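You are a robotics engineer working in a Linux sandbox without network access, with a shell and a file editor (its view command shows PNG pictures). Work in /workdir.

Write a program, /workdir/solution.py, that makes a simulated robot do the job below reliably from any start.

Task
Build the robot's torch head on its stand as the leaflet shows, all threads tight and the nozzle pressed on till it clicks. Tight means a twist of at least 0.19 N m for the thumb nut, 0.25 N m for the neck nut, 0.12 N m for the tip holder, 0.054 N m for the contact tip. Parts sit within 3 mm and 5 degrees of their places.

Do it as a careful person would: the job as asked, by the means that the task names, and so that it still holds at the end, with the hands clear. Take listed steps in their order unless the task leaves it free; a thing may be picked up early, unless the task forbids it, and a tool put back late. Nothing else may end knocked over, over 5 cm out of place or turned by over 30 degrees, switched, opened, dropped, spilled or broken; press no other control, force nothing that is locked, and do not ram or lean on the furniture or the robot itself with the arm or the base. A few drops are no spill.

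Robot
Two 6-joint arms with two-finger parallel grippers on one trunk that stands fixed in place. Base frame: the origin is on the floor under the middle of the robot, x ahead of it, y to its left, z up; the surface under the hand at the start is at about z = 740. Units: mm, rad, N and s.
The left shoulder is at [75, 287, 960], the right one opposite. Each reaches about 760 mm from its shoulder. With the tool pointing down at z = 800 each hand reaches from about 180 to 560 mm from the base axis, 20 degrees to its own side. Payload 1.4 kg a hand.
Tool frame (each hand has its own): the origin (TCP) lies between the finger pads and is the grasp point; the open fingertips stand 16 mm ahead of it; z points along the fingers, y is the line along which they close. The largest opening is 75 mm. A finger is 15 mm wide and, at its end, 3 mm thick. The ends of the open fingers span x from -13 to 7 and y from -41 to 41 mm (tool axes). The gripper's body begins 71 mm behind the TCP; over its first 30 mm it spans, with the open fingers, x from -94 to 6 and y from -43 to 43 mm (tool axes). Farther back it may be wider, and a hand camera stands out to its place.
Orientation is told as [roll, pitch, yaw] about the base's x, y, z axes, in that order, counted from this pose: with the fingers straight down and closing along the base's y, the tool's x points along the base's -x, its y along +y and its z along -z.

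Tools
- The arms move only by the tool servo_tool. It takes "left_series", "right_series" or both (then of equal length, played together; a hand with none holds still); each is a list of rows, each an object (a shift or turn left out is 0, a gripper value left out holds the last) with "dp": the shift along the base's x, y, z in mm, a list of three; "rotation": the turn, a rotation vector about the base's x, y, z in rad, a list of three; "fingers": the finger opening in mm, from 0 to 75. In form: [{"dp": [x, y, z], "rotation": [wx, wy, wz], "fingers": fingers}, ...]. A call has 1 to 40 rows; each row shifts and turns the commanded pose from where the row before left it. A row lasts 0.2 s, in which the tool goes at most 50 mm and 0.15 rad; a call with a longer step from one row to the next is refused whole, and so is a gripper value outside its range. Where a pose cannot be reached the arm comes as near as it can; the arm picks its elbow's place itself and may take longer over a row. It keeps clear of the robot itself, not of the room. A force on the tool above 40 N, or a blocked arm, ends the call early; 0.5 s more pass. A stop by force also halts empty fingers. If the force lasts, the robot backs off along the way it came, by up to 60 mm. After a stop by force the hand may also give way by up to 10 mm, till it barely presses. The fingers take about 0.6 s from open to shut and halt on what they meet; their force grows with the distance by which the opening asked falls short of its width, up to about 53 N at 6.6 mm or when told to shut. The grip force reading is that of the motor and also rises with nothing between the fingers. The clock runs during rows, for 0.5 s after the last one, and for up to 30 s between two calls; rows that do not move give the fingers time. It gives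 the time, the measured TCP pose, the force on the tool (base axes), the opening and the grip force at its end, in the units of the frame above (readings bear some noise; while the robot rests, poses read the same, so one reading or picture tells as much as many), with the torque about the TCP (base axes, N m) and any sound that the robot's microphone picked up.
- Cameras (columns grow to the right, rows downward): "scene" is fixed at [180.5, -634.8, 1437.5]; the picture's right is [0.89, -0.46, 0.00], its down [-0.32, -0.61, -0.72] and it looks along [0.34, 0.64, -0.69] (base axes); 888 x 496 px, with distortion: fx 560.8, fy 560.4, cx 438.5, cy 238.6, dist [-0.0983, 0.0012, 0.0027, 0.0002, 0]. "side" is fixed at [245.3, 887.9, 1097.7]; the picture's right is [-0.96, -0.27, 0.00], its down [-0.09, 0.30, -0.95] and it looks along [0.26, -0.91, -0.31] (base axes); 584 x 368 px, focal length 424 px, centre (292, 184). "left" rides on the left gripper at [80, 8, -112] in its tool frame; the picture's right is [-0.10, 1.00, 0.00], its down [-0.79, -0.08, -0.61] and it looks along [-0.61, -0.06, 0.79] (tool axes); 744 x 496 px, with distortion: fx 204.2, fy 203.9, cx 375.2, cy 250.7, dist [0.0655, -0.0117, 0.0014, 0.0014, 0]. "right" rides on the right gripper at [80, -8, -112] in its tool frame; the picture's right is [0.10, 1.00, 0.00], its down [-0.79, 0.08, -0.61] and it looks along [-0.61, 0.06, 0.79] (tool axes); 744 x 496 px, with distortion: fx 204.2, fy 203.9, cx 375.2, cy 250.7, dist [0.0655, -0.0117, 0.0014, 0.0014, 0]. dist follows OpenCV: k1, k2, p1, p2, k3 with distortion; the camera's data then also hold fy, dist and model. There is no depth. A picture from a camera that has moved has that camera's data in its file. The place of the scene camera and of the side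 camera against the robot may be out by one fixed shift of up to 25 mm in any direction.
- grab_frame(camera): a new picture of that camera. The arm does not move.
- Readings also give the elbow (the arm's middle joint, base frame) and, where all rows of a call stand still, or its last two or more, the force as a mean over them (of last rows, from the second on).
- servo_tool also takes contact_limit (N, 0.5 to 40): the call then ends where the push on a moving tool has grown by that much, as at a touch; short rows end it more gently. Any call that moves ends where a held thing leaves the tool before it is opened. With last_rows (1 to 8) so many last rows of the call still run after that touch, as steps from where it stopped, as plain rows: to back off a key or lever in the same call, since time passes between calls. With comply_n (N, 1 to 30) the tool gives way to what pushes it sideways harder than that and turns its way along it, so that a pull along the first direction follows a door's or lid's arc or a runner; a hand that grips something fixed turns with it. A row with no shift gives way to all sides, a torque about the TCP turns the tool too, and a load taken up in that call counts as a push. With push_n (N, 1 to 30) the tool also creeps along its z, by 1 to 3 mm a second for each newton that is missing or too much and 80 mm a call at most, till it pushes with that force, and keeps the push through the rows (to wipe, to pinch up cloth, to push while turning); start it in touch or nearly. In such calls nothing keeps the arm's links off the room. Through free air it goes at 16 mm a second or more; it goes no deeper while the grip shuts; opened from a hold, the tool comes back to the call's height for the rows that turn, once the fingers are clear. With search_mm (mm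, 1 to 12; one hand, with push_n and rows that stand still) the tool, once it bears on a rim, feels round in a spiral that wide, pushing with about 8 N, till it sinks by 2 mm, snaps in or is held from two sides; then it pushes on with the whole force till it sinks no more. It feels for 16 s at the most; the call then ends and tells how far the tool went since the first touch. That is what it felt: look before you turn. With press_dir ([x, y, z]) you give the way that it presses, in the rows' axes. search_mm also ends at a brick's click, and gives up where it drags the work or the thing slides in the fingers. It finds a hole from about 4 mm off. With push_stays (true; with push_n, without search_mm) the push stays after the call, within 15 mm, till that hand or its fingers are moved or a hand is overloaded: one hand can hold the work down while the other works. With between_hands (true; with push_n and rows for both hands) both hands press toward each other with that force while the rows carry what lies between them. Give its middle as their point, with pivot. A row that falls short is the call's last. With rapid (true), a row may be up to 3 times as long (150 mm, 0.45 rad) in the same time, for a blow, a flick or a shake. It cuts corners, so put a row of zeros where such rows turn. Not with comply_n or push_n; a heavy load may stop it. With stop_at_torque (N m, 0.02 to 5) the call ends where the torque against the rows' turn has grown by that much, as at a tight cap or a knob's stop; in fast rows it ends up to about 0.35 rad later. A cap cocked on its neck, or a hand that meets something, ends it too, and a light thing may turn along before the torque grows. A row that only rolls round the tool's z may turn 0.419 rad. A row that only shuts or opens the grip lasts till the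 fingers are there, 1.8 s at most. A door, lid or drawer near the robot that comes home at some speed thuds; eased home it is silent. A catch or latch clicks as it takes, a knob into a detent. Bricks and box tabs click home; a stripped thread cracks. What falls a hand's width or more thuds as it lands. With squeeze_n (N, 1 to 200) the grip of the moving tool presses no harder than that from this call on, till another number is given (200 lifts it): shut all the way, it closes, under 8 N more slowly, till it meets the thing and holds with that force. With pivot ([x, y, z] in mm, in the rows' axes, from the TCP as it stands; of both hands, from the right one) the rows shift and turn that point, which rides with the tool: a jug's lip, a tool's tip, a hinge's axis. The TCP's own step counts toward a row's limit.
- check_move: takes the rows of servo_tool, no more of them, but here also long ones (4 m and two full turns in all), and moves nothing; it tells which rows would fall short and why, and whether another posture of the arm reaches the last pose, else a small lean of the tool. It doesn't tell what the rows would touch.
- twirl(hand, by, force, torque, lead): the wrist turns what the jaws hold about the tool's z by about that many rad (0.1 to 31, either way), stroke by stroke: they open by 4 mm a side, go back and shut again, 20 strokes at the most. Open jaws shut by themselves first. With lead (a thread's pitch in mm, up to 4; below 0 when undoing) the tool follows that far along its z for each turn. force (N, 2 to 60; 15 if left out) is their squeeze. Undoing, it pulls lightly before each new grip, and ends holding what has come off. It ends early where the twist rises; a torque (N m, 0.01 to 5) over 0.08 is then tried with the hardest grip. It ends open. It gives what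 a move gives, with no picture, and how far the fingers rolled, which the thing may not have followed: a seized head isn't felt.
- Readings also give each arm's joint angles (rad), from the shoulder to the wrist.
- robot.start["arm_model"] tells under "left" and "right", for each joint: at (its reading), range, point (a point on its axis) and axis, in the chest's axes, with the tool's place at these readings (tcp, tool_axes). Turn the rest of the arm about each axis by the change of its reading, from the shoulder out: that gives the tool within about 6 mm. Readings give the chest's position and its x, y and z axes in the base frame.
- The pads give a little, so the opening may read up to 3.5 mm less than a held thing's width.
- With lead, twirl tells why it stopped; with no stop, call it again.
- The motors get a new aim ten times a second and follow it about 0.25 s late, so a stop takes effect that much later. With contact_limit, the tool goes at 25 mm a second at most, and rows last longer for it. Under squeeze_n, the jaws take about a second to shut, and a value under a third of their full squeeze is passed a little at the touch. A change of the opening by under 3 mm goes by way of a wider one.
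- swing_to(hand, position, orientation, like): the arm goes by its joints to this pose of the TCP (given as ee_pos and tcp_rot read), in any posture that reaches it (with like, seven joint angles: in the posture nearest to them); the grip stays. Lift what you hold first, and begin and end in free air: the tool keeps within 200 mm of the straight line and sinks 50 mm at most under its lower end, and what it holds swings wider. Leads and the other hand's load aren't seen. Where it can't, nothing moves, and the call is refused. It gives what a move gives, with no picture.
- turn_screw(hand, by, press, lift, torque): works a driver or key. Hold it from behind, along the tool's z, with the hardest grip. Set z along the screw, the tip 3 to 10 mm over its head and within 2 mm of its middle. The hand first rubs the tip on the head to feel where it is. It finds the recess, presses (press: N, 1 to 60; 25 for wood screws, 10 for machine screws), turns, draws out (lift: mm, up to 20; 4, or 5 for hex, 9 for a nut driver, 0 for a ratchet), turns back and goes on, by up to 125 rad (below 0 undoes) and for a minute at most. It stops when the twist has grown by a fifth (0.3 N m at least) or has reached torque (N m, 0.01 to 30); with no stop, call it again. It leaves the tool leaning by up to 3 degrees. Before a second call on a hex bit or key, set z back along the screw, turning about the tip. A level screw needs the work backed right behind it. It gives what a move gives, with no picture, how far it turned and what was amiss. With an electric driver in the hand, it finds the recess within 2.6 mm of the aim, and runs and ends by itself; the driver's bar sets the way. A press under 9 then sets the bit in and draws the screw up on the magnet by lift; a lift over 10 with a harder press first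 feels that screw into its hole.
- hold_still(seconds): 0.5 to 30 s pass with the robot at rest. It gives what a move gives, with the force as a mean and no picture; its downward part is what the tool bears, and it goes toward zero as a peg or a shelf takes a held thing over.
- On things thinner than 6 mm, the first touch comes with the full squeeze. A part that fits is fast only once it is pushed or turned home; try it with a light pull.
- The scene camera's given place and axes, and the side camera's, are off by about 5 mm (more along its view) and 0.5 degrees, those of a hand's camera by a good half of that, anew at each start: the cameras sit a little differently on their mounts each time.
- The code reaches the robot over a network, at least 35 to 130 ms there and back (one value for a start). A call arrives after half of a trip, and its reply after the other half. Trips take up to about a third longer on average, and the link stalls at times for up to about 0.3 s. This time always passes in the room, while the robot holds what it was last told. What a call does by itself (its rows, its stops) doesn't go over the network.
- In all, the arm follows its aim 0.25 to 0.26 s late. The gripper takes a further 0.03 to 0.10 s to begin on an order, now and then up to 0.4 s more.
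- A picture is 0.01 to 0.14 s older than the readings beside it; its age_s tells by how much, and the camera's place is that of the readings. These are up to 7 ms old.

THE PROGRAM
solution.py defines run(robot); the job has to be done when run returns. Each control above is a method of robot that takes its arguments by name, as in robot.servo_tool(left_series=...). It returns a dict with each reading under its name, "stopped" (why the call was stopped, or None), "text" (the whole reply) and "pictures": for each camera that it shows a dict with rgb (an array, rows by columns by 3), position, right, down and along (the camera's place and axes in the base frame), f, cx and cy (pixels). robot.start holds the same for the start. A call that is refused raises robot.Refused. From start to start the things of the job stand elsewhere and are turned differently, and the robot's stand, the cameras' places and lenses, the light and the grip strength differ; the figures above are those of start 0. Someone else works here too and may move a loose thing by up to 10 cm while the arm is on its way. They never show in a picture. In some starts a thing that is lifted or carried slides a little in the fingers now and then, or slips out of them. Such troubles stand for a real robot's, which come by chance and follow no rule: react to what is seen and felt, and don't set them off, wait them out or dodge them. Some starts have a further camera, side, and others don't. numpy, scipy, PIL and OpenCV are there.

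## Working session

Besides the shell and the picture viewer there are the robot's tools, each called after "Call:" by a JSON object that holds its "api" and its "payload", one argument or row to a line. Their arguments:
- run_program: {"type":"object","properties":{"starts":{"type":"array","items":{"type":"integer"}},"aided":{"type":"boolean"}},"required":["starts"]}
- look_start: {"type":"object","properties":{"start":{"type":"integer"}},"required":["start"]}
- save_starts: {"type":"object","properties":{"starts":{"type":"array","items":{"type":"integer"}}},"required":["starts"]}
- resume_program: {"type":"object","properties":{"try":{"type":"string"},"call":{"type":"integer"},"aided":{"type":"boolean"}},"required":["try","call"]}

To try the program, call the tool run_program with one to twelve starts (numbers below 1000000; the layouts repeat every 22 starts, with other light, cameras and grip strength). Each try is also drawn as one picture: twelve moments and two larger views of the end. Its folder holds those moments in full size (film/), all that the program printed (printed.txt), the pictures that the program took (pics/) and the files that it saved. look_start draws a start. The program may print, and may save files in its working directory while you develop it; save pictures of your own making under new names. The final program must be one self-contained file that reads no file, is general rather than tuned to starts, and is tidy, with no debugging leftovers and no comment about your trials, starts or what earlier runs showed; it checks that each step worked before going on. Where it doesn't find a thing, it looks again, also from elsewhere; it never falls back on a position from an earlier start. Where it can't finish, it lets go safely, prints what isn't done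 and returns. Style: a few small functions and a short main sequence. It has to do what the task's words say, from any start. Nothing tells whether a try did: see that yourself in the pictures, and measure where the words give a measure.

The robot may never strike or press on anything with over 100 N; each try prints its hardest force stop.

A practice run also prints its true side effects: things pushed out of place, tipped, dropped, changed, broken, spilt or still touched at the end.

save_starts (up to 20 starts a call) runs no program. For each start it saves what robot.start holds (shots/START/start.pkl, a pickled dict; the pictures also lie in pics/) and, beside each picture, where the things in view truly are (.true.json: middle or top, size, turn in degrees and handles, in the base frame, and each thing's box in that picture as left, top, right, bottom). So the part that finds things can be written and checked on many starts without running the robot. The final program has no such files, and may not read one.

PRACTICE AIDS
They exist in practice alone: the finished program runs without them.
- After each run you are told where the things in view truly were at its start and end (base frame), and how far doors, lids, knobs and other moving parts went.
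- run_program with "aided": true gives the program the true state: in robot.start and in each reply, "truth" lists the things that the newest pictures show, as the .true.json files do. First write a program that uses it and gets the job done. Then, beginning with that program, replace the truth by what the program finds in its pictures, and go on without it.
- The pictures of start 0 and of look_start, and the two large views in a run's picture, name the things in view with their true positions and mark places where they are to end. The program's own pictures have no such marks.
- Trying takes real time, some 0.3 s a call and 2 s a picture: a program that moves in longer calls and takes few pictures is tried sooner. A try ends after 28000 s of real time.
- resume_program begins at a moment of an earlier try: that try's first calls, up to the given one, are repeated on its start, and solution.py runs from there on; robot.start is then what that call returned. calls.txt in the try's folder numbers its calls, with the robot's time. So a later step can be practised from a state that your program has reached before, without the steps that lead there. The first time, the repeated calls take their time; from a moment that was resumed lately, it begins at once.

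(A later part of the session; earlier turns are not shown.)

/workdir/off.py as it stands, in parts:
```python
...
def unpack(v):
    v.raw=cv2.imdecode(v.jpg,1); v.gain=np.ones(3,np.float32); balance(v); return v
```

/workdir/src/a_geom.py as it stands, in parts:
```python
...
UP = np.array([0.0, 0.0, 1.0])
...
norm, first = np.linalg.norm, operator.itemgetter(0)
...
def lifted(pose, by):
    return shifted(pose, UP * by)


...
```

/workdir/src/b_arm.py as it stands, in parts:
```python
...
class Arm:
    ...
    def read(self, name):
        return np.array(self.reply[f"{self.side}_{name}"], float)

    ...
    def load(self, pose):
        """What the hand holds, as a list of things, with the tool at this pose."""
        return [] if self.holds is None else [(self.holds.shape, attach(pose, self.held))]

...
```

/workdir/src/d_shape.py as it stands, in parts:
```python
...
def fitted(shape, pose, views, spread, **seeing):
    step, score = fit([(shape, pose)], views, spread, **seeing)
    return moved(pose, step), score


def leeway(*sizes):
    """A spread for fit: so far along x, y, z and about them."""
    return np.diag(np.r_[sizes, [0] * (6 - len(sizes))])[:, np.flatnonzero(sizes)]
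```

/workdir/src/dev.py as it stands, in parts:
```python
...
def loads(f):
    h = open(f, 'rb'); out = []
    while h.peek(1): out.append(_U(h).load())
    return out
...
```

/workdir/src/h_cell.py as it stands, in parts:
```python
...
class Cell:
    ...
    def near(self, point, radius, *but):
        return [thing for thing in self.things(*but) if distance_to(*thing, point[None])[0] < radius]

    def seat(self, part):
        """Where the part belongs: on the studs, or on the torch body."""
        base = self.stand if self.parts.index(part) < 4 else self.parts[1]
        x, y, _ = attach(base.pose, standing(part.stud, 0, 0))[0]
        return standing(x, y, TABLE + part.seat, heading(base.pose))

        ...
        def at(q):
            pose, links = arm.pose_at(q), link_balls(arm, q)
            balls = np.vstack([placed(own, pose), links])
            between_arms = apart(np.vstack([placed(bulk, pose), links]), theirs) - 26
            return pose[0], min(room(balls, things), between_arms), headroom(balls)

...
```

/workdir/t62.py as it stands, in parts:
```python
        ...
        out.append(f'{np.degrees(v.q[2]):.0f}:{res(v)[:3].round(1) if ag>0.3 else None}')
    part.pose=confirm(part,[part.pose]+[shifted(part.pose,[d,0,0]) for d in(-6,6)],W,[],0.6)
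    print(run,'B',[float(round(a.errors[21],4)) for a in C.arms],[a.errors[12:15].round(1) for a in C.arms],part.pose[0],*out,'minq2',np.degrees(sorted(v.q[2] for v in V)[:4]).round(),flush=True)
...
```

```bash
cd /workdir && cat src/c_bench.py src/f_find.py src/dev.py exp.py mk.sh show.py
```

```text
# ---------------------------------------------------------------- the bench as a measuring surface

BENCH_COLOUR = np.array([80.0, 96.0, 72.0])
CELL = 1.25
GRID = np.stack([*np.meshgrid(np.arange(170, 900, CELL), np.arange(-720, 820, CELL), indexing="ij")], -1)
GRID = np.concatenate([GRID, np.full_like(GRID[..., :1], TABLE)], -1).astype(np.float32)


def greenness(rgb):
    logs = np.log(rgb + 4)
    return logs[..., 1] - (logs[..., 0] + logs[..., 2]) / 2


def balance(view):
    """Scales the picture's colours so that the bench has its usual one, and marks the bench's pixels."""
    soft = blur(view.rgb, 1.0)
    green = (greenness(soft) > 0.12) & (soft[..., 1] > 25) & (soft[..., 1] > soft[..., 0])
    if green.sum() > 2000:
        view.gain = (BENCH_COLOUR / np.median(soft[green][::7], axis=0)).astype(np.float32)
    soft = blur(view.rgb, 0.6)
    view.bench = np.uint8((greenness(soft) > 0.115) & (soft[..., 1] > 1.07 * soft[..., 0]) & (soft[..., 1] > 14))


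def texture(view):
    """The bench's grain as seen from straight above: grid window, grain and its weight."""
    height = view.pose[0][2] - TABLE
    reach = min(2.8 * height + 30, 680)
    low = np.maximum((view.pose[0][:2] - reach - GRID[0, 0, :2]) / CELL, 0).astype(int)
    high = np.maximum((view.pose[0][:2] + reach - GRID[0, 0, :2]) / CELL, low + 16).astype(int)
    window = np.s_[low[0]:high[0], low[1]:high[1]]
    coarse = GRID[window][::8, ::8]
    shown = np.argwhere((sample(view.bench, view.project(coarse)) > 0) & (norm(coarse - view.pose[0], axis=-1) < reach))
    if len(shown):
        low, high = low + 8 * shown.min(0), low + 8 * shown.max(0) + 16
        window = np.s_[low[0]:high[0], low[1]:high[1]]
    pixels, distance = view.project(GRID[window]), np.sqrt((local(view.pose, GRID[window]) ** 2).sum(0))
    clear = cv2.erode(view.bench, disc(3)).astype(np.float32)
    seen = ((sample(clear, pixels) > 0.99) & (distance < reach)).astype(np.float32)
    light = sample(np.log(view.raw @ view.gain + 10), pixels) * seen
    fine, coarse = (blur(light, s) / (blur(seen, s) + 1e-4) for s in (0.8, 5))
    weight = seen * blur(seen, 3) ** 2 * np.minimum(1, 5e4 * height / distance ** 3 * 1.5)
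    return window, (fine - coarse) * seen, weight.astype(np.float32)


def specks(view):
    """Features of the grain: where they seem to lie, their lines of sight, and their descriptors."""
    window, grain, weight = texture(view)
    image = np.clip(128 + 1100 * grain, 0, 255).astype(np.uint8)
    keys, codes = cv2.SIFT_create(1200, contrastThreshold=0.02).detectAndCompute(
        image, cv2.erode((weight > 0).astype(np.uint8), disc(3)))
    points = np.tile(GRID[window][0, 0].astype(float), (len(keys), 1))
    points[:, :2] += CELL * (np.reshape([key.pt[::-1] for key in keys], (-1, 2)) - 0.25)
    return points, view.sight(points), codes


def common_specks(a, b):
    """The lines of sight, in each of two pictures, to the features that both show."""
    pairs = np.zeros((0, 2), int)
    if min(len(a[0]), len(b[0])) > 20:
        near = (cdist(a[0], b[0]) < 110).astype(np.uint8)
        best = [m[0] for m in cv2.BFMatcher().knnMatch(a[2], b[2], 2, mask=near)
                if len(m) == 2 and m[0].distance < 0.78 * m[1].distance]
        if len(best) >= 14:
            pairs = np.array([(m.queryIdx, m.trainIdx) for m in best])
            good = cv2.findHomography(a[0][pairs[:, 0], :2], b[0][pairs[:, 1], :2], cv2.RANSAC, 1.5)[1].ravel() > 0
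            pairs = pairs[good & (good.sum() >= 14)]
    pairs = pairs[::len(pairs) // 80 + 1]
    return a[1][pairs[:, 0]], b[1][pairs[:, 1]]


def disagreement(poses, sights):
    """How far, in pixels, two cameras disagree about points on the bench."""
    rays = [sight @ axes.T for (_, axes), sight in zip(poses, sights)]
    points = sum(at + ray * (TABLE - at[2]) / ray[:, 2:] for (at, _), ray in zip(poses, rays)) / 2
    seen = [(points - at) @ axes for at, axes in poses]
    return 204 * np.hstack([(q / q[:, 2:] - sight)[:, :2] for q, sight in zip(seen, sights)])


def calibrate(arms, views):
    """Finds the true pose of each view and the errors of each arm from the grain that the views share."""
    features = [specks(view) for view in views]
    ties = [(i, j, common_specks(features[i], features[j])) for i in range(len(views)) for j in range(i)]
    ties = [tie for tie in ties if len(tie[2][0])]
    count, size = 6 * len(views), len(ERROR_SPREAD)
    play = np.array([0.5, 0.5, 0.4, 0.0015, 0.0015, 0.002])
    for tolerance in (40, 20, 8, 3, 1.5, 0.8, 0.6, 0.6):
        normal, pull = np.zeros((count + 2 * size,) * 2), np.zeros(count + 2 * size)

        def add(index, miss, slope):
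            normal[np.ix_(index, index)] += slope.T @ slope
            pull[index] -= slope.T @ miss

        for i, j, sights in ties:
            miss, slope = derivative(lambda x: disagreement(
                [moved(views[i].pose, x[:6]), moved(views[j].pose, x[6:])], sights), np.zeros(12), 1e-6)
            weight = 2 / np.hypot(1, norm(miss, axis=1, keepdims=True) / tolerance)
            add(np.r_[6 * i:6 * i + 6, 6 * j:6 * j + 6], (miss * weight).ravel(),
                (slope * weight[..., None]).reshape(-1, 12))
        for k, arm in enumerate(arms):
            index = count + k * size + np.arange(size)
            add(index, (arm.errors - USUAL_ERRORS) / ERROR_SPREAD, np.diag(1 / ERROR_SPREAD))
            for i, view in enumerate(views):
                if view.arm is arm:
                    miss, slope = derivative(lambda e: gap(view.pose, arm.camera_pose(
                        arm.chain.true_pose(view.q, e), e)) / play, arm.errors, 1e-6)
                    add(np.r_[6 * i:6 * i + 6, index], miss, np.hstack([-np.diag(1 / play), slope]))
        step = np.linalg.solve(normal, pull)
        for view, change in zip(views, step[:count].reshape(-1, 6)):
            view.pose = moved(view.pose, change)
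        for arm, change in zip(arms, step[count:].reshape(2, -1)):
            arm.errors = arm.errors + change
    tied = {i for tie in ties for i in tie[:2]}
    return [view for i, view in enumerate(views) if i in tied]


class Bench:
    """A map of the bench's grain, by which a picture tells exactly where its camera was."""

    def __init__(self, views):
        self.total, self.weight = (np.zeros(GRID.shape[:2], np.float32) for _ in range(2))
        for view in views:
            self.add(view)

    def add(self, view):
        window, grain, weight = texture(view)
        self.total[window] += grain * weight
        self.weight[window] += weight

    def place(self, view):
        """Corrects the view's pose; tells how well the grain then agrees (0 to 1)."""
        window, grain, weight = texture(view)
        known = self.total[window] / (self.weight[window] + 0.02)
        weight = weight * self.weight[window] / (self.weight[window] + 0.1)
        cells = np.argwhere(weight > 0.03)
        if len(cells) < 1500:
            return 0.0
        cells = cells[::len(cells) // 40000 + 1]
        guess, origin = view.pose, GRID[window][0, 0, :2]
        sights, weight = view.sight(GRID[window][tuple(cells.T)]), weight[tuple(cells.T)]
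        stiffness = np.diag(1 / np.array([1.5, 1.5, 0.8, 0.004, 0.004, 0.004]) ** 2)
        for sigma in (2.5, 2.5, 1.2, 1.2, 0.5, 0.5, 0.5):
            seen, model = blur(grain, sigma)[tuple(cells.T)], blur(known, sigma)
            rays = sights @ view.pose[1].T
            rays *= (TABLE - view.pose[0][2]) / rays[:, 2:]
            value, gx, gy = sample(np.dstack([model, *np.gradient(model, CELL)]),
                                   ((view.pose[0][:2] + rays[:, :2] - origin) / CELL)[:, ::-1]).T
            along = np.c_[gx, gy, -(gx * rays[:, 0] + gy * rays[:, 1]) / rays[:, 2]]
            slope, miss = np.hstack([along, np.cross(rays, along)]), seen - value
            noise = 1.5 * np.median(np.abs(miss)) + 1e-6
            trust = weight / (1 + (miss / (3 * noise)) ** 2) / (12 * noise ** 2)
            view.pose = moved(view.pose, np.linalg.solve(
                (slope.T * trust) @ slope + stiffness, slope.T @ (trust * miss) - stiffness @ gap(guess, view.pose)))
        agreement = (trust * seen) @ value / np.sqrt((trust @ seen ** 2) * (trust @ value ** 2) + 1e-12)
        if agreement < 0.3:
            view.pose = guess
        return agreement


# ---------------------------------------------------------------- finding things

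# Mean and spread of log(red/green), log(blue/green) and log(green), with the bench at its usual colour.
COLOURS = {"bench": [(-0.18, -0.28, 4.55), (0.05, 0.06, 0.3)], "black": [(-0.03, -0.12, 3.2), (0.1, 0.12, 0.7)],
           "white": [(0.0, -0.14, 4.9), (0.07, 0.12, 0.4)], "red": [(1.05, -0.27, 3.8), (0.3, 0.17, 0.7)],
           "pink": [(0.3, -0.17, 4.6), (0.14, 0.1, 0.4)], "brass": [(0.2, -1.1, 4.2), (0.12, 0.35, 0.6)],
           "brown": [(0.48, -0.65, 4.1), (0.15, 0.25, 0.7)], "blue": [(-0.36, 0.2, 4.45), (0.12, 0.2, 0.35)]}
LEVELS = (4, 9, 16, 27, 45, 56, 68)
SITES = GRID[16:-60:2, 100:-100:2]


def unobstructed(view, pixels):
    """Whether these pixels lie in the picture and beside the hand that carries the camera."""
    x, y = pixels[..., 0] - view.centre[0], pixels[..., 1] - view.centre[1]
    return (np.abs(x) < 362) & (np.abs(y) < 240) & ((np.abs(x) > 185) | (y < -42))


def colour_shares(view):
    """How likely each pixel is to show each of the colours."""
    red, green, blue = cv2.split(np.log(blur(view.rgb, 0.6) + 4))
    hues = red - green, blue - green, green
    likely = [(1 + sum(((hue - m) / s) ** 2 for hue, m, s in zip(hues, means, spreads)) / 6) ** -4.5 / float(np.prod(spreads))
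              for means, spreads in COLOURS.values()]
    return cv2.merge(likely) / sum(likely)[..., None]


def uncovered(view, known):
    """A mask of the pixels that do not show one of the known things."""
    mask = np.ones(view.raw.shape[:2], np.uint8)
    for shape, pose in known:
        for solid in shape:
            pixels = view.project(shape_balls([solid], pose)[:, :3])
            if (ahead := pixels[:, 0] > -1e4).any():
                cv2.fillConvexPoly(mask, cv2.convexHull(np.int32(pixels[ahead].round())), 0)
    return cv2.erode(mask, disc(2))


def colour_volume(views, known):
    """For each level and site, the share of the views that show each colour there, known things left out."""
    volume = np.zeros((len(LEVELS), *SITES.shape[:2], len(COLOURS)), np.float32)
    volume[..., 0] = 0.1
    for view in views:
        shares = colour_shares(view) * uncovered(view, known)[..., None]
        for layer, level in zip(volume, LEVELS):
            pixels = view.project(SITES + np.float32([0, 0, level]))
            seen = unobstructed(view, pixels)
            layer[seen] += sample(shares, pixels[seen]) * (200 / norm(SITES[seen] - view.pose[0], axis=1, keepdims=True)) ** 2
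    volume /= volume.sum(-1, keepdims=True)
    return volume


def filtered(layer, kernel):
    return cv2.filter2D(layer, -1, kernel.astype(np.float32), borderType=cv2.BORDER_CONSTANT)


def likely_poses(part, rest, volume, free, count):
    """Poses for the part at this rest, best first: at the free sites where its colours fill its shape and the bench lies round it."""
    own = volume @ np.float32([name in part.colours for name in COLOURS])
    size = part.size(rest)
    half = int(size / (2 * CELL)) + 6
    offsets = np.moveaxis(np.mgrid[-half:half + 1, -half:half + 1, :1][..., 0], 0, -1) * 2 * CELL
    yaws = np.arange(0, 2 * np.pi, min(7 / size, 0.4)) if lying(rest) else np.arange(0, part.period or 0.01, 0.1)
    scores = np.zeros((len(yaws), *free.shape), np.float32)
    for score, yaw in zip(scores, yaws):
        away = np.array([distance_to(part.shape, attach(standing(0, 0, -z, yaw), rest), offsets) for z in LEVELS])
        inside, round_it = away < 0, np.abs(away.min(0) - 8.5) < 4.5
        filled = sum(filtered(layer, kernel) for layer, kernel in zip(own, inside / inside.sum()) if kernel.any())
        score += free * filled * np.abs(filtered(volume[0, ..., 0], round_it / round_it.sum())) ** 1.5
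    best = scores.max(0)
    peaks = sorted(np.argwhere((best == ndimage.maximum_filter(best, 13)) & (best > 0.12)), key=lambda at: -best[tuple(at)])
    return [attach(standing(*SITES[i, j], yaws[k]), rest) for i, j in peaks[:count]
            for k in np.flatnonzero(scores[:, i, j] >= best[i, j] * (0.8 if lying(rest) else 1))]


def nearest_views(views, point, count):
    return sorted((view for view in views if unobstructed(view, view.project(point[None] + 15 * UP))[0]),
                  key=lambda view: norm(view.pose[0] - point))[:count]


def largest(mask):
    patches = ndimage.label(mask)[0]
    return patches == np.bincount(patches[mask], minlength=1).argmax()


def bench_top(volume):
    """A mask of the sites that lie well within the bench's edges."""
    bare = largest(ndimage.binary_opening(volume[0, ..., 0] > 0.6, iterations=4))
    top = cv2.fillConvexPoly(np.zeros(bare.shape, np.uint8), cv2.convexHull(cv2.findNonZero(np.uint8(bare))), 1)
    return cv2.erode(top, disc(3)) > 0


def leaflet_pose(volume):
    """The middle of the front edge of the largest white sheet."""
    sheet = largest((volume[0, ..., list(COLOURS).index("white")] > 0.4) & (np.abs(SITES[..., 1]) < 480))
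    columns = np.flatnonzero(sheet.any(0))
    front = SITES[sheet.argmax(0)[columns], columns, :2]
    dx, dy, x, y = cv2.fitLine(front, cv2.DIST_L1, 0, 0.01, 0.01).ravel()
    middle = front[np.abs((front - [x, y]) @ [dy, -dx]) < 6][[0, -1]].mean(0)
    return standing(*middle, TABLE, -np.arctan(dx / dy))


def pose_leeway(part, pose, slack, lift=0.0):
    """A spread for a part that rests on something level."""
    swing = 0.9 / part.height if lying(pose) else 0.01 * bool(part.period)
    return leeway(slack, slack, lift, 0, 0, slack * swing)


def confirm(part, guesses, views, others, enough):
    """Of these poses, corrected, the first whose edges show well enough in the pictures, else the best; or None."""
    best, least = None, 0.48
    for guess in guesses:
        if near := nearest_views(views, guess[0], 5):
            height = guess[0][2] - TABLE
            spread = pose_leeway(part, guess, 1 if height > 60 else 2.5, 1.5 * (height > 25))
            pose, score = fitted(part.shape, guess, near, spread, others=others)
            if score > least and norm(part.at(part.height / 2, pose=pose) - part.at(part.height / 2, pose=guess)) < 8:
                best, least = pose, score
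        if least > enough:
            break
    say("confirm", part.name, best and best[0], best and heading(best), best and np.arccos(best[1][2, 2].clip(-1, 1)), least)
    return best


# ---- development harness (not part of the final program)
import pickle, time, sys, os, traceback, copyreg
cv2.setNumThreads(1)
np.set_printoptions(precision=2, suppress=True, linewidth=200)
class Recorder:
    def __init__(s, robot, calls=0):
        s._r = robot; s.start = robot.start; s.Refused = robot.Refused; s.n = calls; s.log = [('start', {}, robot.start)]
    def __getattr__(s, name):
        if name.startswith('_'): raise AttributeError(name)
        def call(**k):
            r = getattr(s._r, name)(**k); s.n += 1
            if r.get('stopped') or extra(r): say('!!',(r.get('stopped') or '')[:90],extra(r) or '')
            return r
        return call
    def __reduce__(s): return (type(None), ())
    def save(s): pickle.dump(s.log, open('log.pkl', 'wb'))
import __main__
class _U(pickle.Unpickler):
    def find_class(s, m, n): return _G[n] if m in ('__main__', '<run_path>', 'sol') and n in _G else super().find_class(m, n)
_G = globals()
def load(f):
    o = _U(open(f, 'rb')).load()
    if isinstance(o, dict) and 'cell' in o:
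        for a in o['cell'].arms:
            if len(a.errors) == 21: a.errors = np.r_[a.errors, float(os.environ.get('B', 0.003))]
    return o
def dump(o, f, mode='wb'):
    import types
    for m in ('<run_path>',):
        mod = sys.modules.setdefault(m, types.ModuleType(m)); mod.__dict__.update({k: v for k, v in _G.items() if isinstance(v, type)})
    with open(f, mode) as h: pickle.dump(o, h)
def loads(f):
    h = open(f, 'rb'); out = []
    while h.peek(1): out.append(_U(h).load())
    return out
class Fake:
    def __init__(s, log): s.start = log[0][2]
    def grab_frame(s, camera): return s.cur
_install, _run, _Cell = install, run, Cell.__init__
STATE=None
def install(cell,part):
    if part.done: return True
    say('PART',part.name); ok=_install(cell,part); keep(cell.parts.index(part)+1); return ok
def run(robot):
    global RB,C
    if STATE: begin(robot,STATE)
    else: RB=Recorder(robot); C=Cell(RB)
    try:
        for part in C.parts:
            if not install(C,part): break
        clear_hands(C)
    except Exception: print(traceback.format_exc()[-700:]); say(traceback.format_exc()); keep('x')
    print('NOT DONE',[p.name for p in C.parts if not p.done],LOG[-1][:60])
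#!/bin/bash
cd /workdir; cat src/[a-y]_*.py src/dev.py lab.py ${1:-exp.py} > solution.py; python3 -m py_compile solution.py
exec(open('off.py').read())
S=loads(glob.glob(f'runs/*{sys.argv[1]}/shots.pkl')[-1]); ims=[]
sel=[i for a in sys.argv[2:] for i in (range(int(a.split('-')[0]),int(a.split('-')[1])+1) if '-' in a else [int(a)])] or range(len(S))
n=len(sel); size=470 if n<=12 else 380 if n<=20 else 270
for i in list(sel)[:49]:
    tag,v,things,within=S[i]; unpack(v)
    im=overlay(v,things,size,pad=10,draw=not os.environ.get('RAW'),within=within) if things and not os.environ.get('FULL') else cv2.resize(255*(v.rgb[::-1,::-1]/255).clip(0,1)**0.6,(size*4//3,size*8//9))
    im=np.ascontiguousarray(im.clip(0,255)).astype(np.uint8); cv2.putText(im,f'{i} {v.side[0]} {tag}',(5,18),0,0.55,(255,255,0),2); ims.append(im)
tile(ims)
```

```bash
cd /workdir && N=70 W=170 ./pl.sh 055_start114 "gas nozzle" | head -70; cat pl.sh; ls runs/055_start114 runs/055_start114/film
```

```text
 1180 2661 PART gas nozzle
 1180 2661 plan 1.85
 1180 2661 take gas nozzle right -0.02 0.65 0.65
 1184 2666 #253 spot 0.72 [-0.17 0.09 0. ] [(0.82,)]
 1187 2668 #254 spot 0.67 [ 0.49 -0.21 0. ] [(0.68,)]
 1190 2670 opening 28.3 50.3
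 1191 2671 #255 spot 0.67 [0.29 0.13 0. ] [(0.7,)]
 1197 2688 watcher [536.95 98.99 931.01] worker 0.43
 1199 2692 #256 gauge 0.65 [-0.36 0.03 0.94] [ 0.1 0.5 -0.1] [(0.84, [-0.4, -0.4, -0.6], 0.69), (0.87, [-0.5, -0.2, 0.2], 0.61)]
 1199 2693 gauged e [-4.2 0.6 81.5] [-0.7 1.2 1.7] cmd [4.7 1.6 4.7] F [5.3 3.3 0.7] 28.3
 1207 2700 #258 gauge 0.66 [-0.13 0.03 0.12] [ 0. -0.2 -0. ] [(0.83, [-0.2, 0.0, -0.3], 0.68), (0.0,)]
 1207 2700 gauged e [-0.3 0.8 3.9] [ 0.1 -0.2 1.3] cmd [5. 1. 5.6] F [4.2 2.7 0.3] 28.3
 1210 2704 #260 gauge 0.66 [-0.03 0.02 -0.02] [ 0. -0. -0.] [(0.82, [-0.1, -0.1, -0.3], 0.68), (0.0,)]
 1210 2704 gauged e [0.1 1. 3.6] [ 0.2 -0.3 1.2] cmd [4.9 0.3 4.9] F [3.6 2.2 0.2] 28.3
 1233 2735 #262 gauge 0.67 [-0.39 0.01 0.14] [-0. -0. 0.] [(0.82, [-0.1, 0.2, 0.0], 0.24), (0.0,)]
 1233 2735 blocked e [ 1.5 -0.4 2.7] [ 0.4 -1.1 1.1] cmd [ 0.4 -0.6 -0.6] F [3.1 1.3 4. ] 28.3
 1240 2765 #264 spot 0.72 [-0.48 0.87 -5.25] [(0.82,)]
 1246 2770 press 0.45 [-0.21 0.29 -1. ] [5.1 3.3 2.3]
 1247 2772 press 0.45 [-0.33 0.26 -2.07] [ 2.2 -0.2 1.8]
 1248 2773 press 0.45 [-0.54 0.45 -3.18] [2.6 1.2 5.2]
 1249 2775 press 0.45 [-0.54 0.24 -4.97] [4.2 1.1 6.3]
 1250 2776 press 0.45 [-0.44 -0.18 -5.94] [2.3 0.6 8.5]
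 1251 2778 press 0.45 [-0.97 0.7 -7.04] [ 1.2 0.4 10.5]
 1252 2781 press 0.45 [-1.28 0.38 -8.02] [ 0.8 0.4 13.4]
 1253 2783 press 0.45 [-0.97 -0.03 -8.61] [ 0.7 -1.3 15.2]
 1254 2785 !! ['heard: snap']
 1258 2792 #265 spot 0.7 [-0.78 0.53 -4.24] [(0.83,)]
 1258 2792 rests gas nozzle [-0.78 0.53 -4.24 0. 0. -1.16]
 1258 2792 TROUBLE the gas nozzle is 4 mm from its place
 1298 2863 #266 survey 0 [(0.82,), (0.94,)]
 1298 2885 confirm gas nozzle [484.39 -37.55 878.89] 1.61 0.0 0.5
 1301 2898 #282 spot 0.69 [ 0.12 1.91 -1.58] [(0.83,)]
 1307 2904 #283 spot 0.7 [-0.74 0.46 -4.18] [(0.83,)]
 1307 2904 rests gas nozzle [-0.74 0.46 -4.18 0. 0. 0. ]
 1307 2904 TROUBLE the gas nozzle is 4 mm from its place
 1349 2980 #284 survey 0 [(0.82,), (0.94,)]
 1349 3001 confirm gas nozzle [483.94 -37.2 879.09] 1.61 0.0 0.5
 1352 3014 #301 spot 0.7 [ 0.89 1.68 -1.98] [(0.82,)]
 1358 3021 #302 spot 0.7 [-0.63 0.48 -3.92] [(0.83,)]
 1358 3021 rests gas nozzle [-0.63 0.48 -3.92 0. 0. 0. ]
 1358 3021 TROUBLE the gas nozzle is 4 mm from its place
 1401 3091 #303 survey 0 [(0.82,), (0.94,)]
 1401 3110 confirm gas nozzle [484.35 -37.56 878.91] 1.61 0.0 0.49
 1404 3120 #320 spot 0.7 [ 0.21 2.09 -1.56] [(0.83,)]
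 1408 3124 #321 spot 0.7 [-0.81 0.55 -3.92] [(0.83,)]
 1408 3124 rests gas nozzle [-0.81 0.55 -3.92 0. 0. 0. ]
 1408 3124 TROUBLE the gas nozzle is 4 mm from its place
 1450 3202 #322 survey 0 [(0.83,), (0.94,)]
 1450 3221 confirm gas nozzle [484.41 -37.56 878.82] 1.61 0.0 0.49
 1453 3242 #339 spot 0.7 [ 0.5 2.15 -1.77] [(0.83,)]
 1458 3248 #340 spot 0.7 [-0.74 0.46 -4.03] [(0.83,)]
 1458 3248 rests gas nozzle [-0.74 0.46 -4.03 0. 0. 0. ]
 1458 3248 TROUBLE the gas nozzle is 4 mm from its place
 1500 3323 #341 survey 0 [(0.81,), (0.94,)]
 1500 3345 confirm gas nozzle [484.44 -37.55 878.91] 1.61 0.0 0.49
 1503 3356 #358 spot 0.69 [ 0.03 2.01 -1.59] [(0.83,)]
 1507 3360 #359 spot 0.7 [-0.66 0.52 -4.01] [(0.83,)]
 1507 3361 rests gas nozzle [-0.66 0.52 -4.01 0. 0. 0. ]
 1507 3361 TROUBLE the gas nozzle is 4 mm from its place
 1549 3439 #360 survey 0 [(0.82,), (0.94,)]
 1549 3459 confirm gas nozzle [484.41 -37.52 878.91] 1.61 0.0 0.5
 1552 3471 #377 spot 0.71 [ 0.5 2.33 -1.49] [(0.84,)]
 1557 3477 #378 spot 0.72 [-0.65 0.64 -3.51] [(0.84,)]
 1557 3477 rests gas nozzle [-0.65 0.64 -3.51 0. 0. 0. ]
 1557 3477 TROUBLE the gas nozzle is 4 mm from its place
 1599 3557 #379 survey 0 [(0.81,), (0.94,)]
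 1599 3575 confirm gas nozzle [484.19 -37.4 878.98] 1.61 0.0 0.5
 1602 3585 #396 spot 0.69 [ 0.5 1.84 -1.85] [(0.82,)]
 1606 3590 #397 spot 0.7 [-0.7 0.46 -4.04] [(0.83,)]
 1606 3590 rests gas nozzle [-0.7 0.46 -4.04 0. 0. 0. ]
#!/bin/bash
# pl.sh run "part name" [occurrence]
awk -v w="$2" -v k=${3:-1} '$3=="PART"{p=index($0,w)>0 && ++n==k} p' runs/$1/log.txt | awk -v w="$2" '($3!="confirm" || index($0,w)>0) && $3!="sink" && $3!="at"' | sed 's/  */ /g; s/\[0\. 0\. 0\.\] //g' | cut -c1-${W:-130} | head -${N:-40}
runs/055_start114:
calls.txt
film
film.png
log.txt
pics
printed.txt
shots.pkl
solution.py
st_1.pkl
st_10.pkl
st_11.pkl
st_12.pkl
st_13.pkl
st_2.pkl
st_3.pkl
st_4.pkl
st_5.pkl
st_6.pkl
st_7.pkl
st_8.pkl
st_9.pkl

runs/055_start114/film:
00_0s.png
01_100s.png
02_191s.png
03_384s.png
04_611s.png
05_1036s.png
06_1288s.png
07_1757s.png
08_2162s.png
09_2961s.png
10_3472s.png
11_3975s.png
```

```bash
cd /workdir && python3 show.py 055_start114 262 263 264 265 282 283 && cp v/a.png v/b.png && RAW=1 python3 show.py 055_start114 262 263 264 265 282 283
```

```text
(no output)
```

View /workdir/v/b.png

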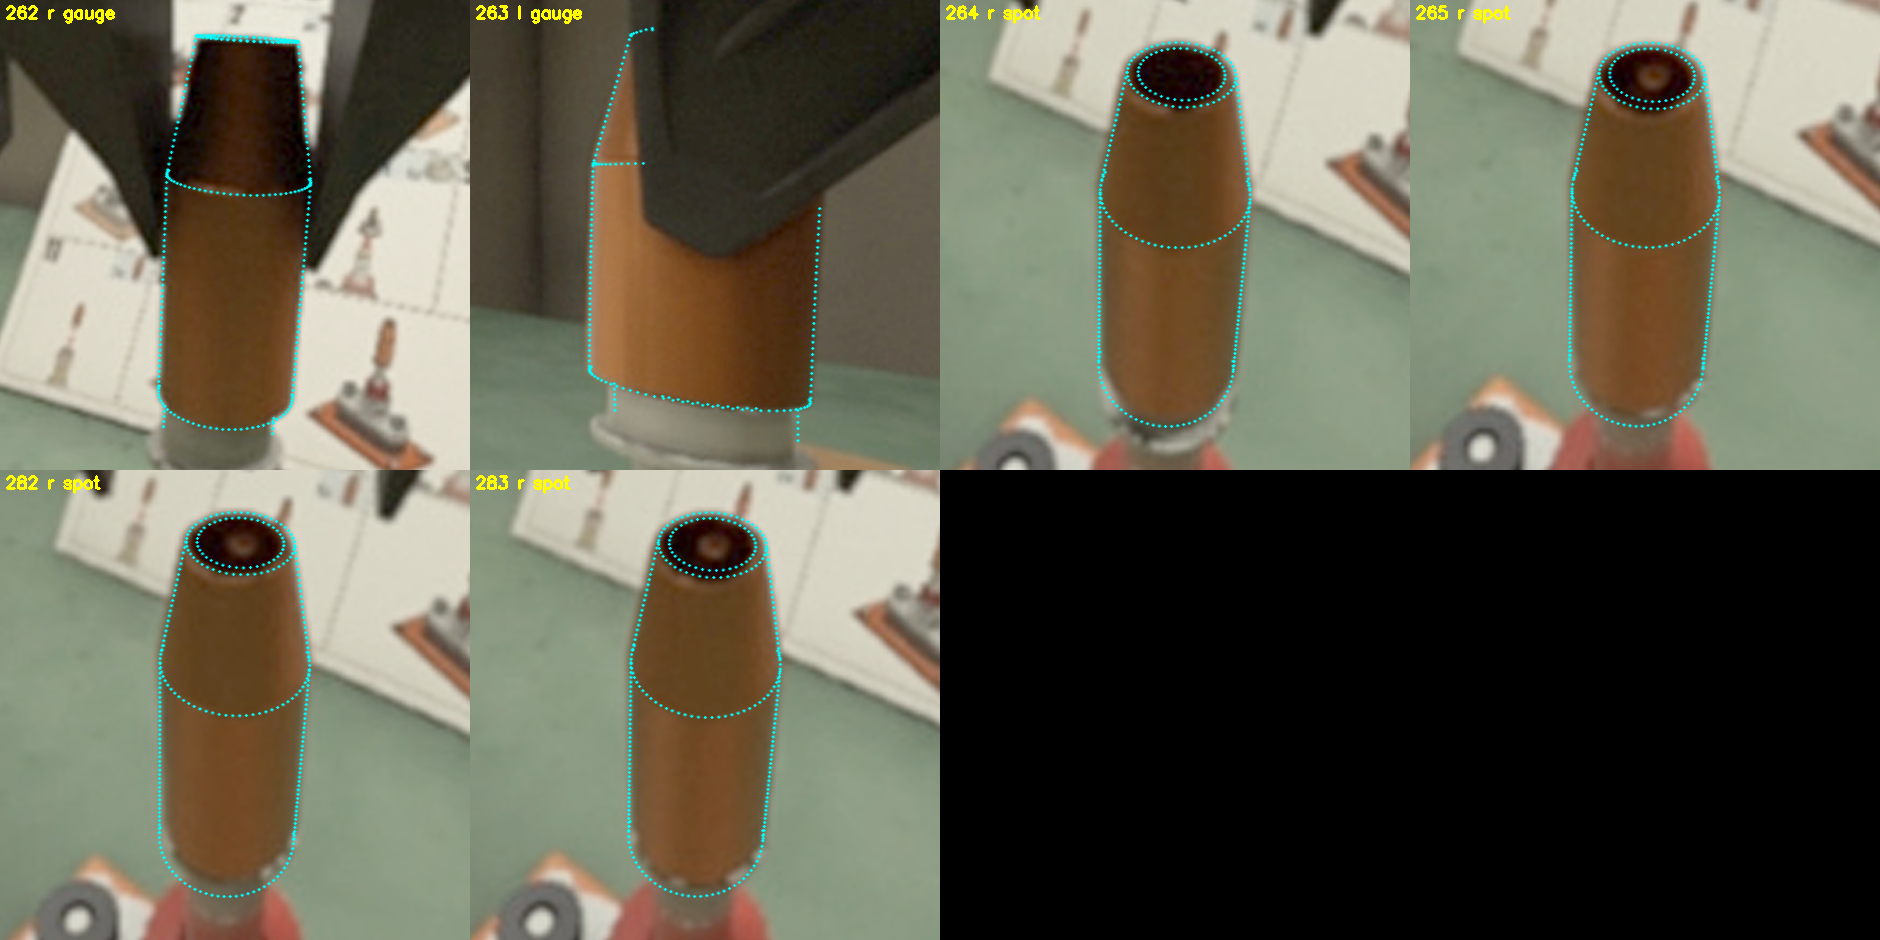

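View /workdir/runs/055_start114/film.png

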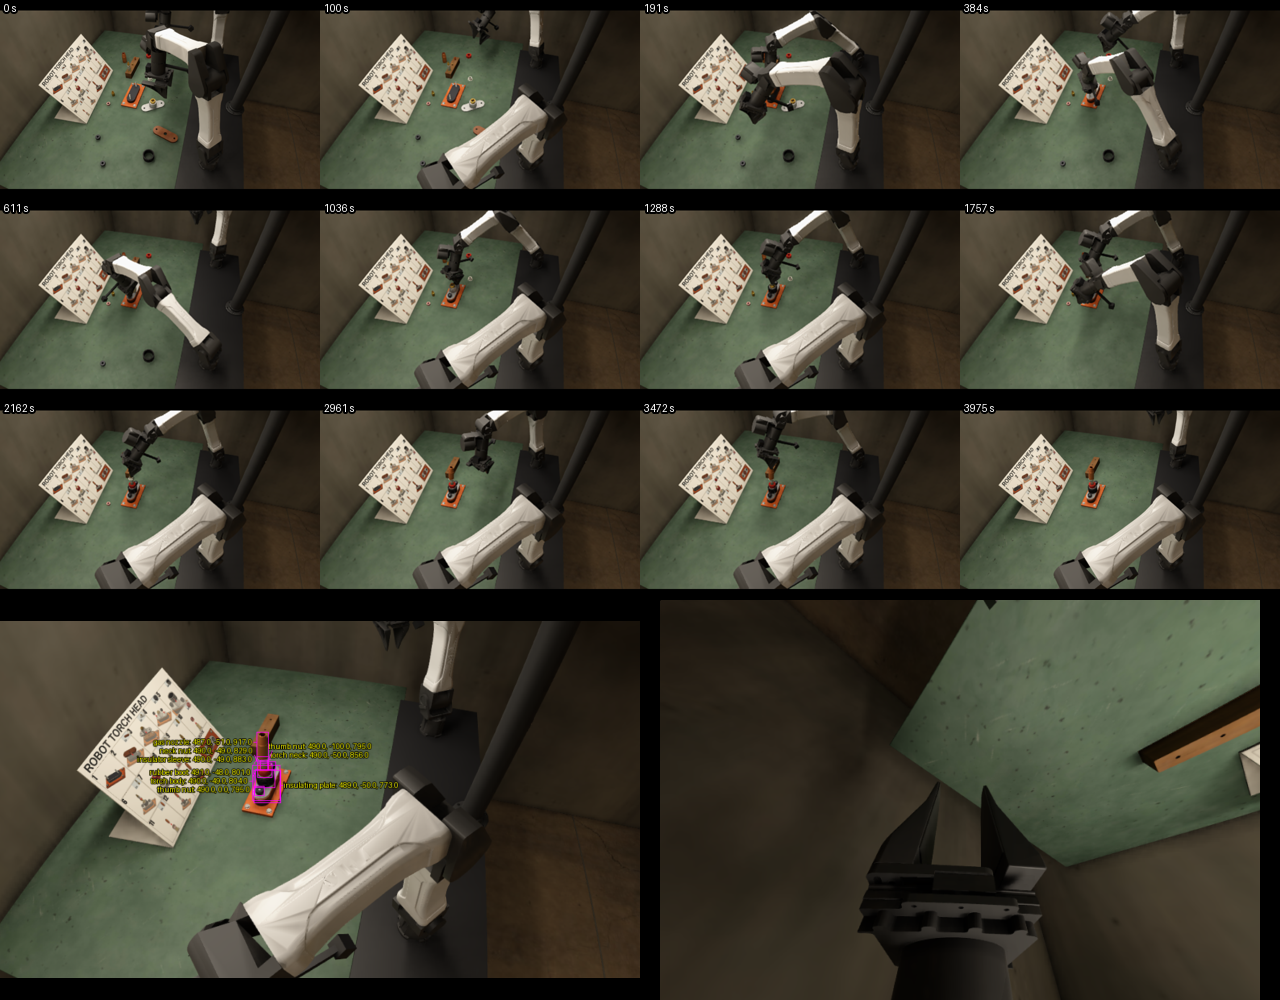

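```bash
cd /workdir && cat off.py lab.py | head -90
```

```text
import glob
for f in sorted(glob.glob('/workdir/src/[a-y]_*.py'))+['/workdir/src/dev.py']: exec(compile(open(f).read(),f,'exec'))
class Fake:
    def __init__(s,log): s.start=log[0][2]
    def grab_frame(s,camera): return s.cur
def views_of(run,arms=None):
    log=pickle.load(open(f'/workdir/runs/{run}/log.pkl','rb')); fk=Fake(log)
    if arms is None: arms=[Arm(fk,s) for s in('left','right')]
    for a in arms: a.robot=fk
    V=[]
    for n,k,r in log[1:]:
        if n=='grab_frame':
            if k['camera'] in('left','right'): fk.cur=r; V.append(arms[k['camera']=='right'].look())
        elif 'left_ee_pos' in r:
            for a in arms: a.note(r)
    return arms,V
def tile(ims,f='/workdir/v/a.png',w=1900):
    ims=[np.clip(i if i.ndim==3 else np.dstack([i]*3),0,255).astype(np.uint8) for i in ims]
    rows=[[]]
    for i in ims:
        if rows[-1] and sum(j.shape[1] for j in rows[-1])+i.shape[1]>w: rows.append([])
        rows[-1].append(i)
    R=[np.hstack([np.pad(i,((0,max(j.shape[0] for j in r)-i.shape[0]),(0,0),(0,0))) for i in r]) for r in rows]
    cv2.imwrite(f,np.vstack([np.pad(r,((0,0),(0,max(j.shape[1] for j in R)-r.shape[1]),(0,0))) for r in R])[...,::-1])
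def grid(v,o,e1,e2,r1,r2,S=8,gam=0.6,step=5):
    u,w=np.meshgrid(np.arange(r1[0],r1[1],1/S),np.arange(r2[1],r2[0],-1/S))
    m=v.project(np.array(o,float)+u[...,None]*np.array(e1)+w[...,None]*np.array(e2)).astype(np.float32)
    im=cv2.remap((255*(v.rgb/255).clip(0,1)**gam).astype(np.uint8),m[...,0],m[...,1],cv2.INTER_LANCZOS4)
    for a in range(int(np.ceil(r1[0]/step))*step,int(r1[1]),step):
        for b in range(int(np.ceil(r2[0]/step))*step,int(r2[1]),step):
            big=a%(2*step)==0 and b%(2*step)==0
            cv2.circle(im,(int((a-r1[0])*S),int((r2[1]-b)*S)),1,(0,255,255) if big else (255,0,255),-1)
            if a==int(np.ceil(r1[0]/step))*step and b%(2*step)==0: cv2.putText(im,str(b),(0,int((r2[1]-b)*S)),0,0.4,(255,255,255),1)
            if b==int(np.ceil(r2[0]/step))*step and a%(2*step)==0: cv2.putText(im,str(a),(int((a-r1[0])*S)-8,im.shape[0]-3),0,0.35,(255,255,255),1)
    return im
def side(v,xy,r1,r2,**k):
    d=np.r_[xy,0]-v.pose[0]; e=np.array([d[1],-d[0],0])/np.hypot(d[0],d[1]); return grid(v,np.r_[xy,0],e,UP,r1,r2,**k)
def top(v,o,r,**k): return grid(v,o,[0,-1.,0],[1.,0,0],(-r[0],r[0]),(-r[1],r[1]),**k)
import json
def truth(s):
    T={}
    for c in('scene','left','right','side'):
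        f=f'/workdir/shots/{s%22}/pics/000_{c}.true.json'
        if os.path.exists(f):
            for t in json.load(open(f))['things']: T[(t['name'],tuple(t['centre']))]=t
    return list(T.values())
def overlay(v,things,size=420,pad=6,gam=0.6,others=(),draw=True,within=None):
    px=v.project(visible_edges(things,v,others,within)[0])
    if len(px)==0: return np.zeros((size,size,3))
    c=(px.max(0)+px.min(0))/2; r=(px.max(0)-px.min(0)).max()/2+pad; S=size/(2*r)
    M=np.array([[S,0,-S*(c[0]-r)],[0,S,-S*(c[1]-r)]])
    im=cv2.warpAffine((255*(v.rgb/255).clip(0,1)**gam).astype(np.uint8),M,(size,size),flags=cv2.INTER_CUBIC)
    if draw:
        for p in px@M[:,:2].T+M[:,2]: cv2.circle(im,(int(p[0]*16),int(p[1]*16)),14,(0,255,255),-1,cv2.LINE_AA,4)
    return im[::-1,::-1]
def good_views(V,p,n=3):
    o=[]
    for v in V:
        u=v.project(p[None]+[0,0,15.])[0]
        if 30<u[0]<714 and 20<u[1]<(205 if 190<u[0]<555 else 470): o.append((norm(v.pose[0]-p),v))
    return [v for d,v in sorted(o,key=lambda t:t[0])[:n]]
View.hands=[]; View.slopes=None

SHAPES={p.name:p.shape for p in kit()}
def unpack(v):
    v.raw=cv2.imdecode(v.jpg,1); v.gain=np.ones(3,np.float32); balance(v); return v
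import json, resource, copy
NSHOT=[0]; T0=time.time(); LOG=[]
def say(*a):
    t=' '.join(str(round(float(x),2) if isinstance(x,(float,np.floating)) else x) for x in a)
    LOG.append(f'{RB.n:5d} {time.time()-T0:5.0f} {t}')
    with open('log.txt','a') as f: f.write(LOG[-1]+'\n')
def note(tag,views,things,within=None,score=0,step=np.zeros(6)):
    step=np.array(step,float)
    say(f'#{NSHOT[0]}',tag,score,step[:3].round(2),np.degrees(step[3:]).round(1),[(round(float(getattr(v,'agreement',0)),2),)+((v.registered[0].round(1).tolist(),round(float(v.registered[1]),2)) if hasattr(v,'registered') else ()) for v in views[:2]])
    for v in views:
        u=copy.copy(v); u.jpg=cv2.imencode('.jpg',v.raw,[cv2.IMWRITE_JPEG_QUALITY,96,cv2.IMWRITE_JPEG_SAMPLING_FACTOR,cv2.IMWRITE_JPEG_SAMPLING_FACTOR_444])[1]
        u.raw=u.bench=None; u.side=v.arm.side; u.arm=None; dump((tag,u,things,within),'shots.pkl','ab'); NSHOT[0]+=1
def begin(robot,f):
    global L,R,RB,C
    st=load(f); C=st['cell']; RB=Recorder(robot,st['calls'])
    for old,new in zip(C.all,kit()): new.pose=old.pose; new.done=old.done; old.__dict__.update(new.__dict__)
    for a in C.arms:
        a.robot=RB; was=a.read_pose; a.note(robot.start); d=gap(was,a.read_pose)
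        if norm(d[:3])>3: print('replay differs',a.side,d); a.command=moved(a.command,d)
    L,R=C.arms; return C
def keep(tag):
    dump(dict(cell=C,calls=RB.n),f'st_{tag}.pkl'); r=resource.getrusage(0); say('state',tag,'calls',RB.n,'cpu',int(r.ru_utime+r.ru_stime),'MB',r.ru_maxrss//1024)
def extra(reply):
    return [l[:110] for l in reply['text'].split('\n') if not l.startswith(('left_','right_','chest','clock','taken','stops so far','left joints','right joints','stopped in'))]
```

```bash
cd /workdir && cat > t70.py <<'E'
exec(open('off.py').read())
for d in sorted(glob.glob(f'runs/{sys.argv[1]}_start*')):
    if not os.path.exists(d+'/st_12.pkl'): continue
    C=load(d+'/st_12.pkl')['cell']; noz=C.parts[-1]; seat=C.seat(noz)
    S=loads(d+'/shots.pkl')
    idx=[i for i,s in enumerate(S) if s[2] and abs(s[2][0][0][0].extent[1]-73.8)<.01]
    g=max(i for i in idx if S[i][0]=='gauge'); out=[]
    for i in [i for i in idx if i>g and S[i][0]=='spot'][:2]:
        v=unpack(S[i][1]); z=3 if not out else 0
        things=C.near(seat[0],60,noz)
        pose,sc=fitted(noz.shape,lifted(seat,z*1.7),[v],leeway(.4,.4,1.5,.04,.04),others=things)
        o=(seat[0]-v.pose[0])*[1,1,0]; o/=norm(o); M=np.array([o,np.cross(UP,o),UP])
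        out.append(f'{sc:.2f} foot {M@(pose[0]-seat[0])} lean {np.degrees(M@pose[1][:,2])[:2]} mid {norm((noz.at(37,pose=pose)-seat[0])[:2]):.1f}')
    print(d[5:],*out,sep=' | ')
E
sed -i 's/^for d in/np.set_printoptions(precision=1)\nfor d in/' t70.py; python3 t70.py 055; python3 t70.py 051
```

```text
055_start110 | 0.73 foot [ 0.2 -0.   5. ] lean [ 0.5 -0.1] mid 0.5 | 0.73 foot [ 0.1  0.  -2. ] lean [ 1.1 -1.7] mid 1.4
055_start111 | 0.75 foot [ 0.1 -0.3  4.5] lean [ 0.2 -0.2] mid 0.5 | 0.75 foot [ 0.3 -0.3 -0. ] lean [-0.7  0.1] mid 0.3
055_start112 | 0.72 foot [0.4 0.2 4.2] lean [1.4 0.7] mid 1.4 | 0.72 foot [ 0.6  0.1 -0.8] lean [-0.4  0.6] mid 0.6
055_start113 | 0.76 foot [0.2 0.1 6.4] lean [0.3 0.2] mid 0.5 | 0.76 foot [ 0.1 -0.1 -0.9] lean [-0.6  0.6] mid 0.4
055_start114 | 0.74 foot [0.1 0.2 5.5] lean [-1.2  1.1] mid 1.1 | 0.73 foot [ 0.1  0.2 -2.1] lean [-2.8  1. ] mid 1.9
055_start115 | 0.72 foot [ 0.3 -0.1  3.8] lean [ 0.8 -0.1] mid 0.8 | 0.72 foot [ 0.4 -0.2 -0.8] lean [0.3 0.3] mid 0.5
055_start116 | 0.73 foot [ 0.5 -0.   5.6] lean [ 2. -0.] mid 1.8 | 0.72 foot [ 0.5 -0.1 -0.5] lean [-0.5  0.5] mid 0.3
055_start117 | 0.74 foot [ 0.1 -0.4  4.6] lean [-0.1 -0.5] mid 0.7 | 0.74 foot [ 0.1 -0.5  0. ] lean [-0.7 -0.5] mid 0.8
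055_start118 | 0.74 foot [ 0.2 -0.2  4.1] lean [ 1.4 -0.7] mid 1.2 | 0.73 foot [ 0.3 -0.1 -1.7] lean [-0.4 -0. ] mid 0.1
055_start119 | 0.73 foot [ 0.1 -0.1  4.5] lean [0.8 0.4] mid 0.7 | 0.72 foot [ 0.3 -0.  -0.6] lean [-0.1  0.5] mid 0.3
055_start146 | 0.74 foot [ 0.3 -0.4  5.2] lean [ 1.4 -1.8] mid 1.9 | 0.72 foot [ 0.1 -0.3 -2.1] lean [ 0.5 -0.2] mid 0.6
055_start148 | 0.73 foot [-0.  -0.5  4. ] lean [ 0.3 -0.9] mid 1.1 | 0.72 foot [-0.  -0.4 -2. ] lean [ 0.6 -1.1] mid 1.2
051_start120 | 0.70 foot [ 0.3 -0.1  3.7] lean [ 2.6 -1.1] mid 2.1 | 0.69 foot [ 0.5 -0.2 -0.4] lean [ 0.2 -1. ] mid 1.0
051_start121 | 0.74 foot [ 0.3 -0.   6.5] lean [ 2.2 -0.8] mid 1.9 | 0.72 foot [ 0.2 -0.1 -0.8] lean [0.7 0.6] mid 0.7
051_start122 | 0.72 foot [0.3 0.1 5.2] lean [ 1.4 -0.3] mid 1.2 | 0.69 foot [ 0.4 -0.  -0.5] lean [0.7 0.6] mid 0.9
051_start123 | 0.74 foot [ 0.3 -0.5  6.5] lean [ 1.8 -1.3] mid 2.0 | 0.74 foot [ 0.3 -0.4 -0.9] lean [-0.1 -0.9] mid 1.1
051_start124 | 0.75 foot [ 0.4 -0.2  8.3] lean [ 2.8 -0.9] mid 2.4 | 0.74 foot [ 0.3 -0.1 -0.1] lean [1.5 0.5] mid 1.2
051_start125 | 0.72 foot [-0.1 -0.3  3.3] lean [ 0.3 -0.5] mid 0.6 | 0.71 foot [ 0.2 -0.2 -1.1] lean [-0.5  0.5] mid 0.2
051_start127 | 0.73 foot [0.2 0.1 4.7] lean [1.  0.8] mid 1.0 | 0.71 foot [ 0.3 -0.  -0.5] lean [-0.1  0.5] mid 0.4
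051_start128 | 0.73 foot [ 0.2 -0.2  4.7] lean [-0.6 -1.6] mid 1.3 | 0.72 foot [ 0.3 -0.1 -0.3] lean [-2.6 -1.1] mid 1.6
051_start129 | 0.74 foot [ 0.2 -0.1  5.6] lean [ 1. -0.] mid 0.9 | 0.73 foot [ 0.2 -0.1  0.2] lean [ 1.3 -1.5] mid 1.5
051_start130 | 0.74 foot [ 0.1 -0.1  5.2] lean [0.  0.5] mid 0.2 | 0.75 foot [ 0.2 -0.2 -0. ] lean [-0.2  0.9] mid 0.4
051_start131 | 0.72 foot [ 0.2 -0.2  4.6] lean [0.8 0. ] mid 0.7 | 0.71 foot [ 0.3 -0.2 -0.9] lean [-0.   0.4] mid 0.3
```

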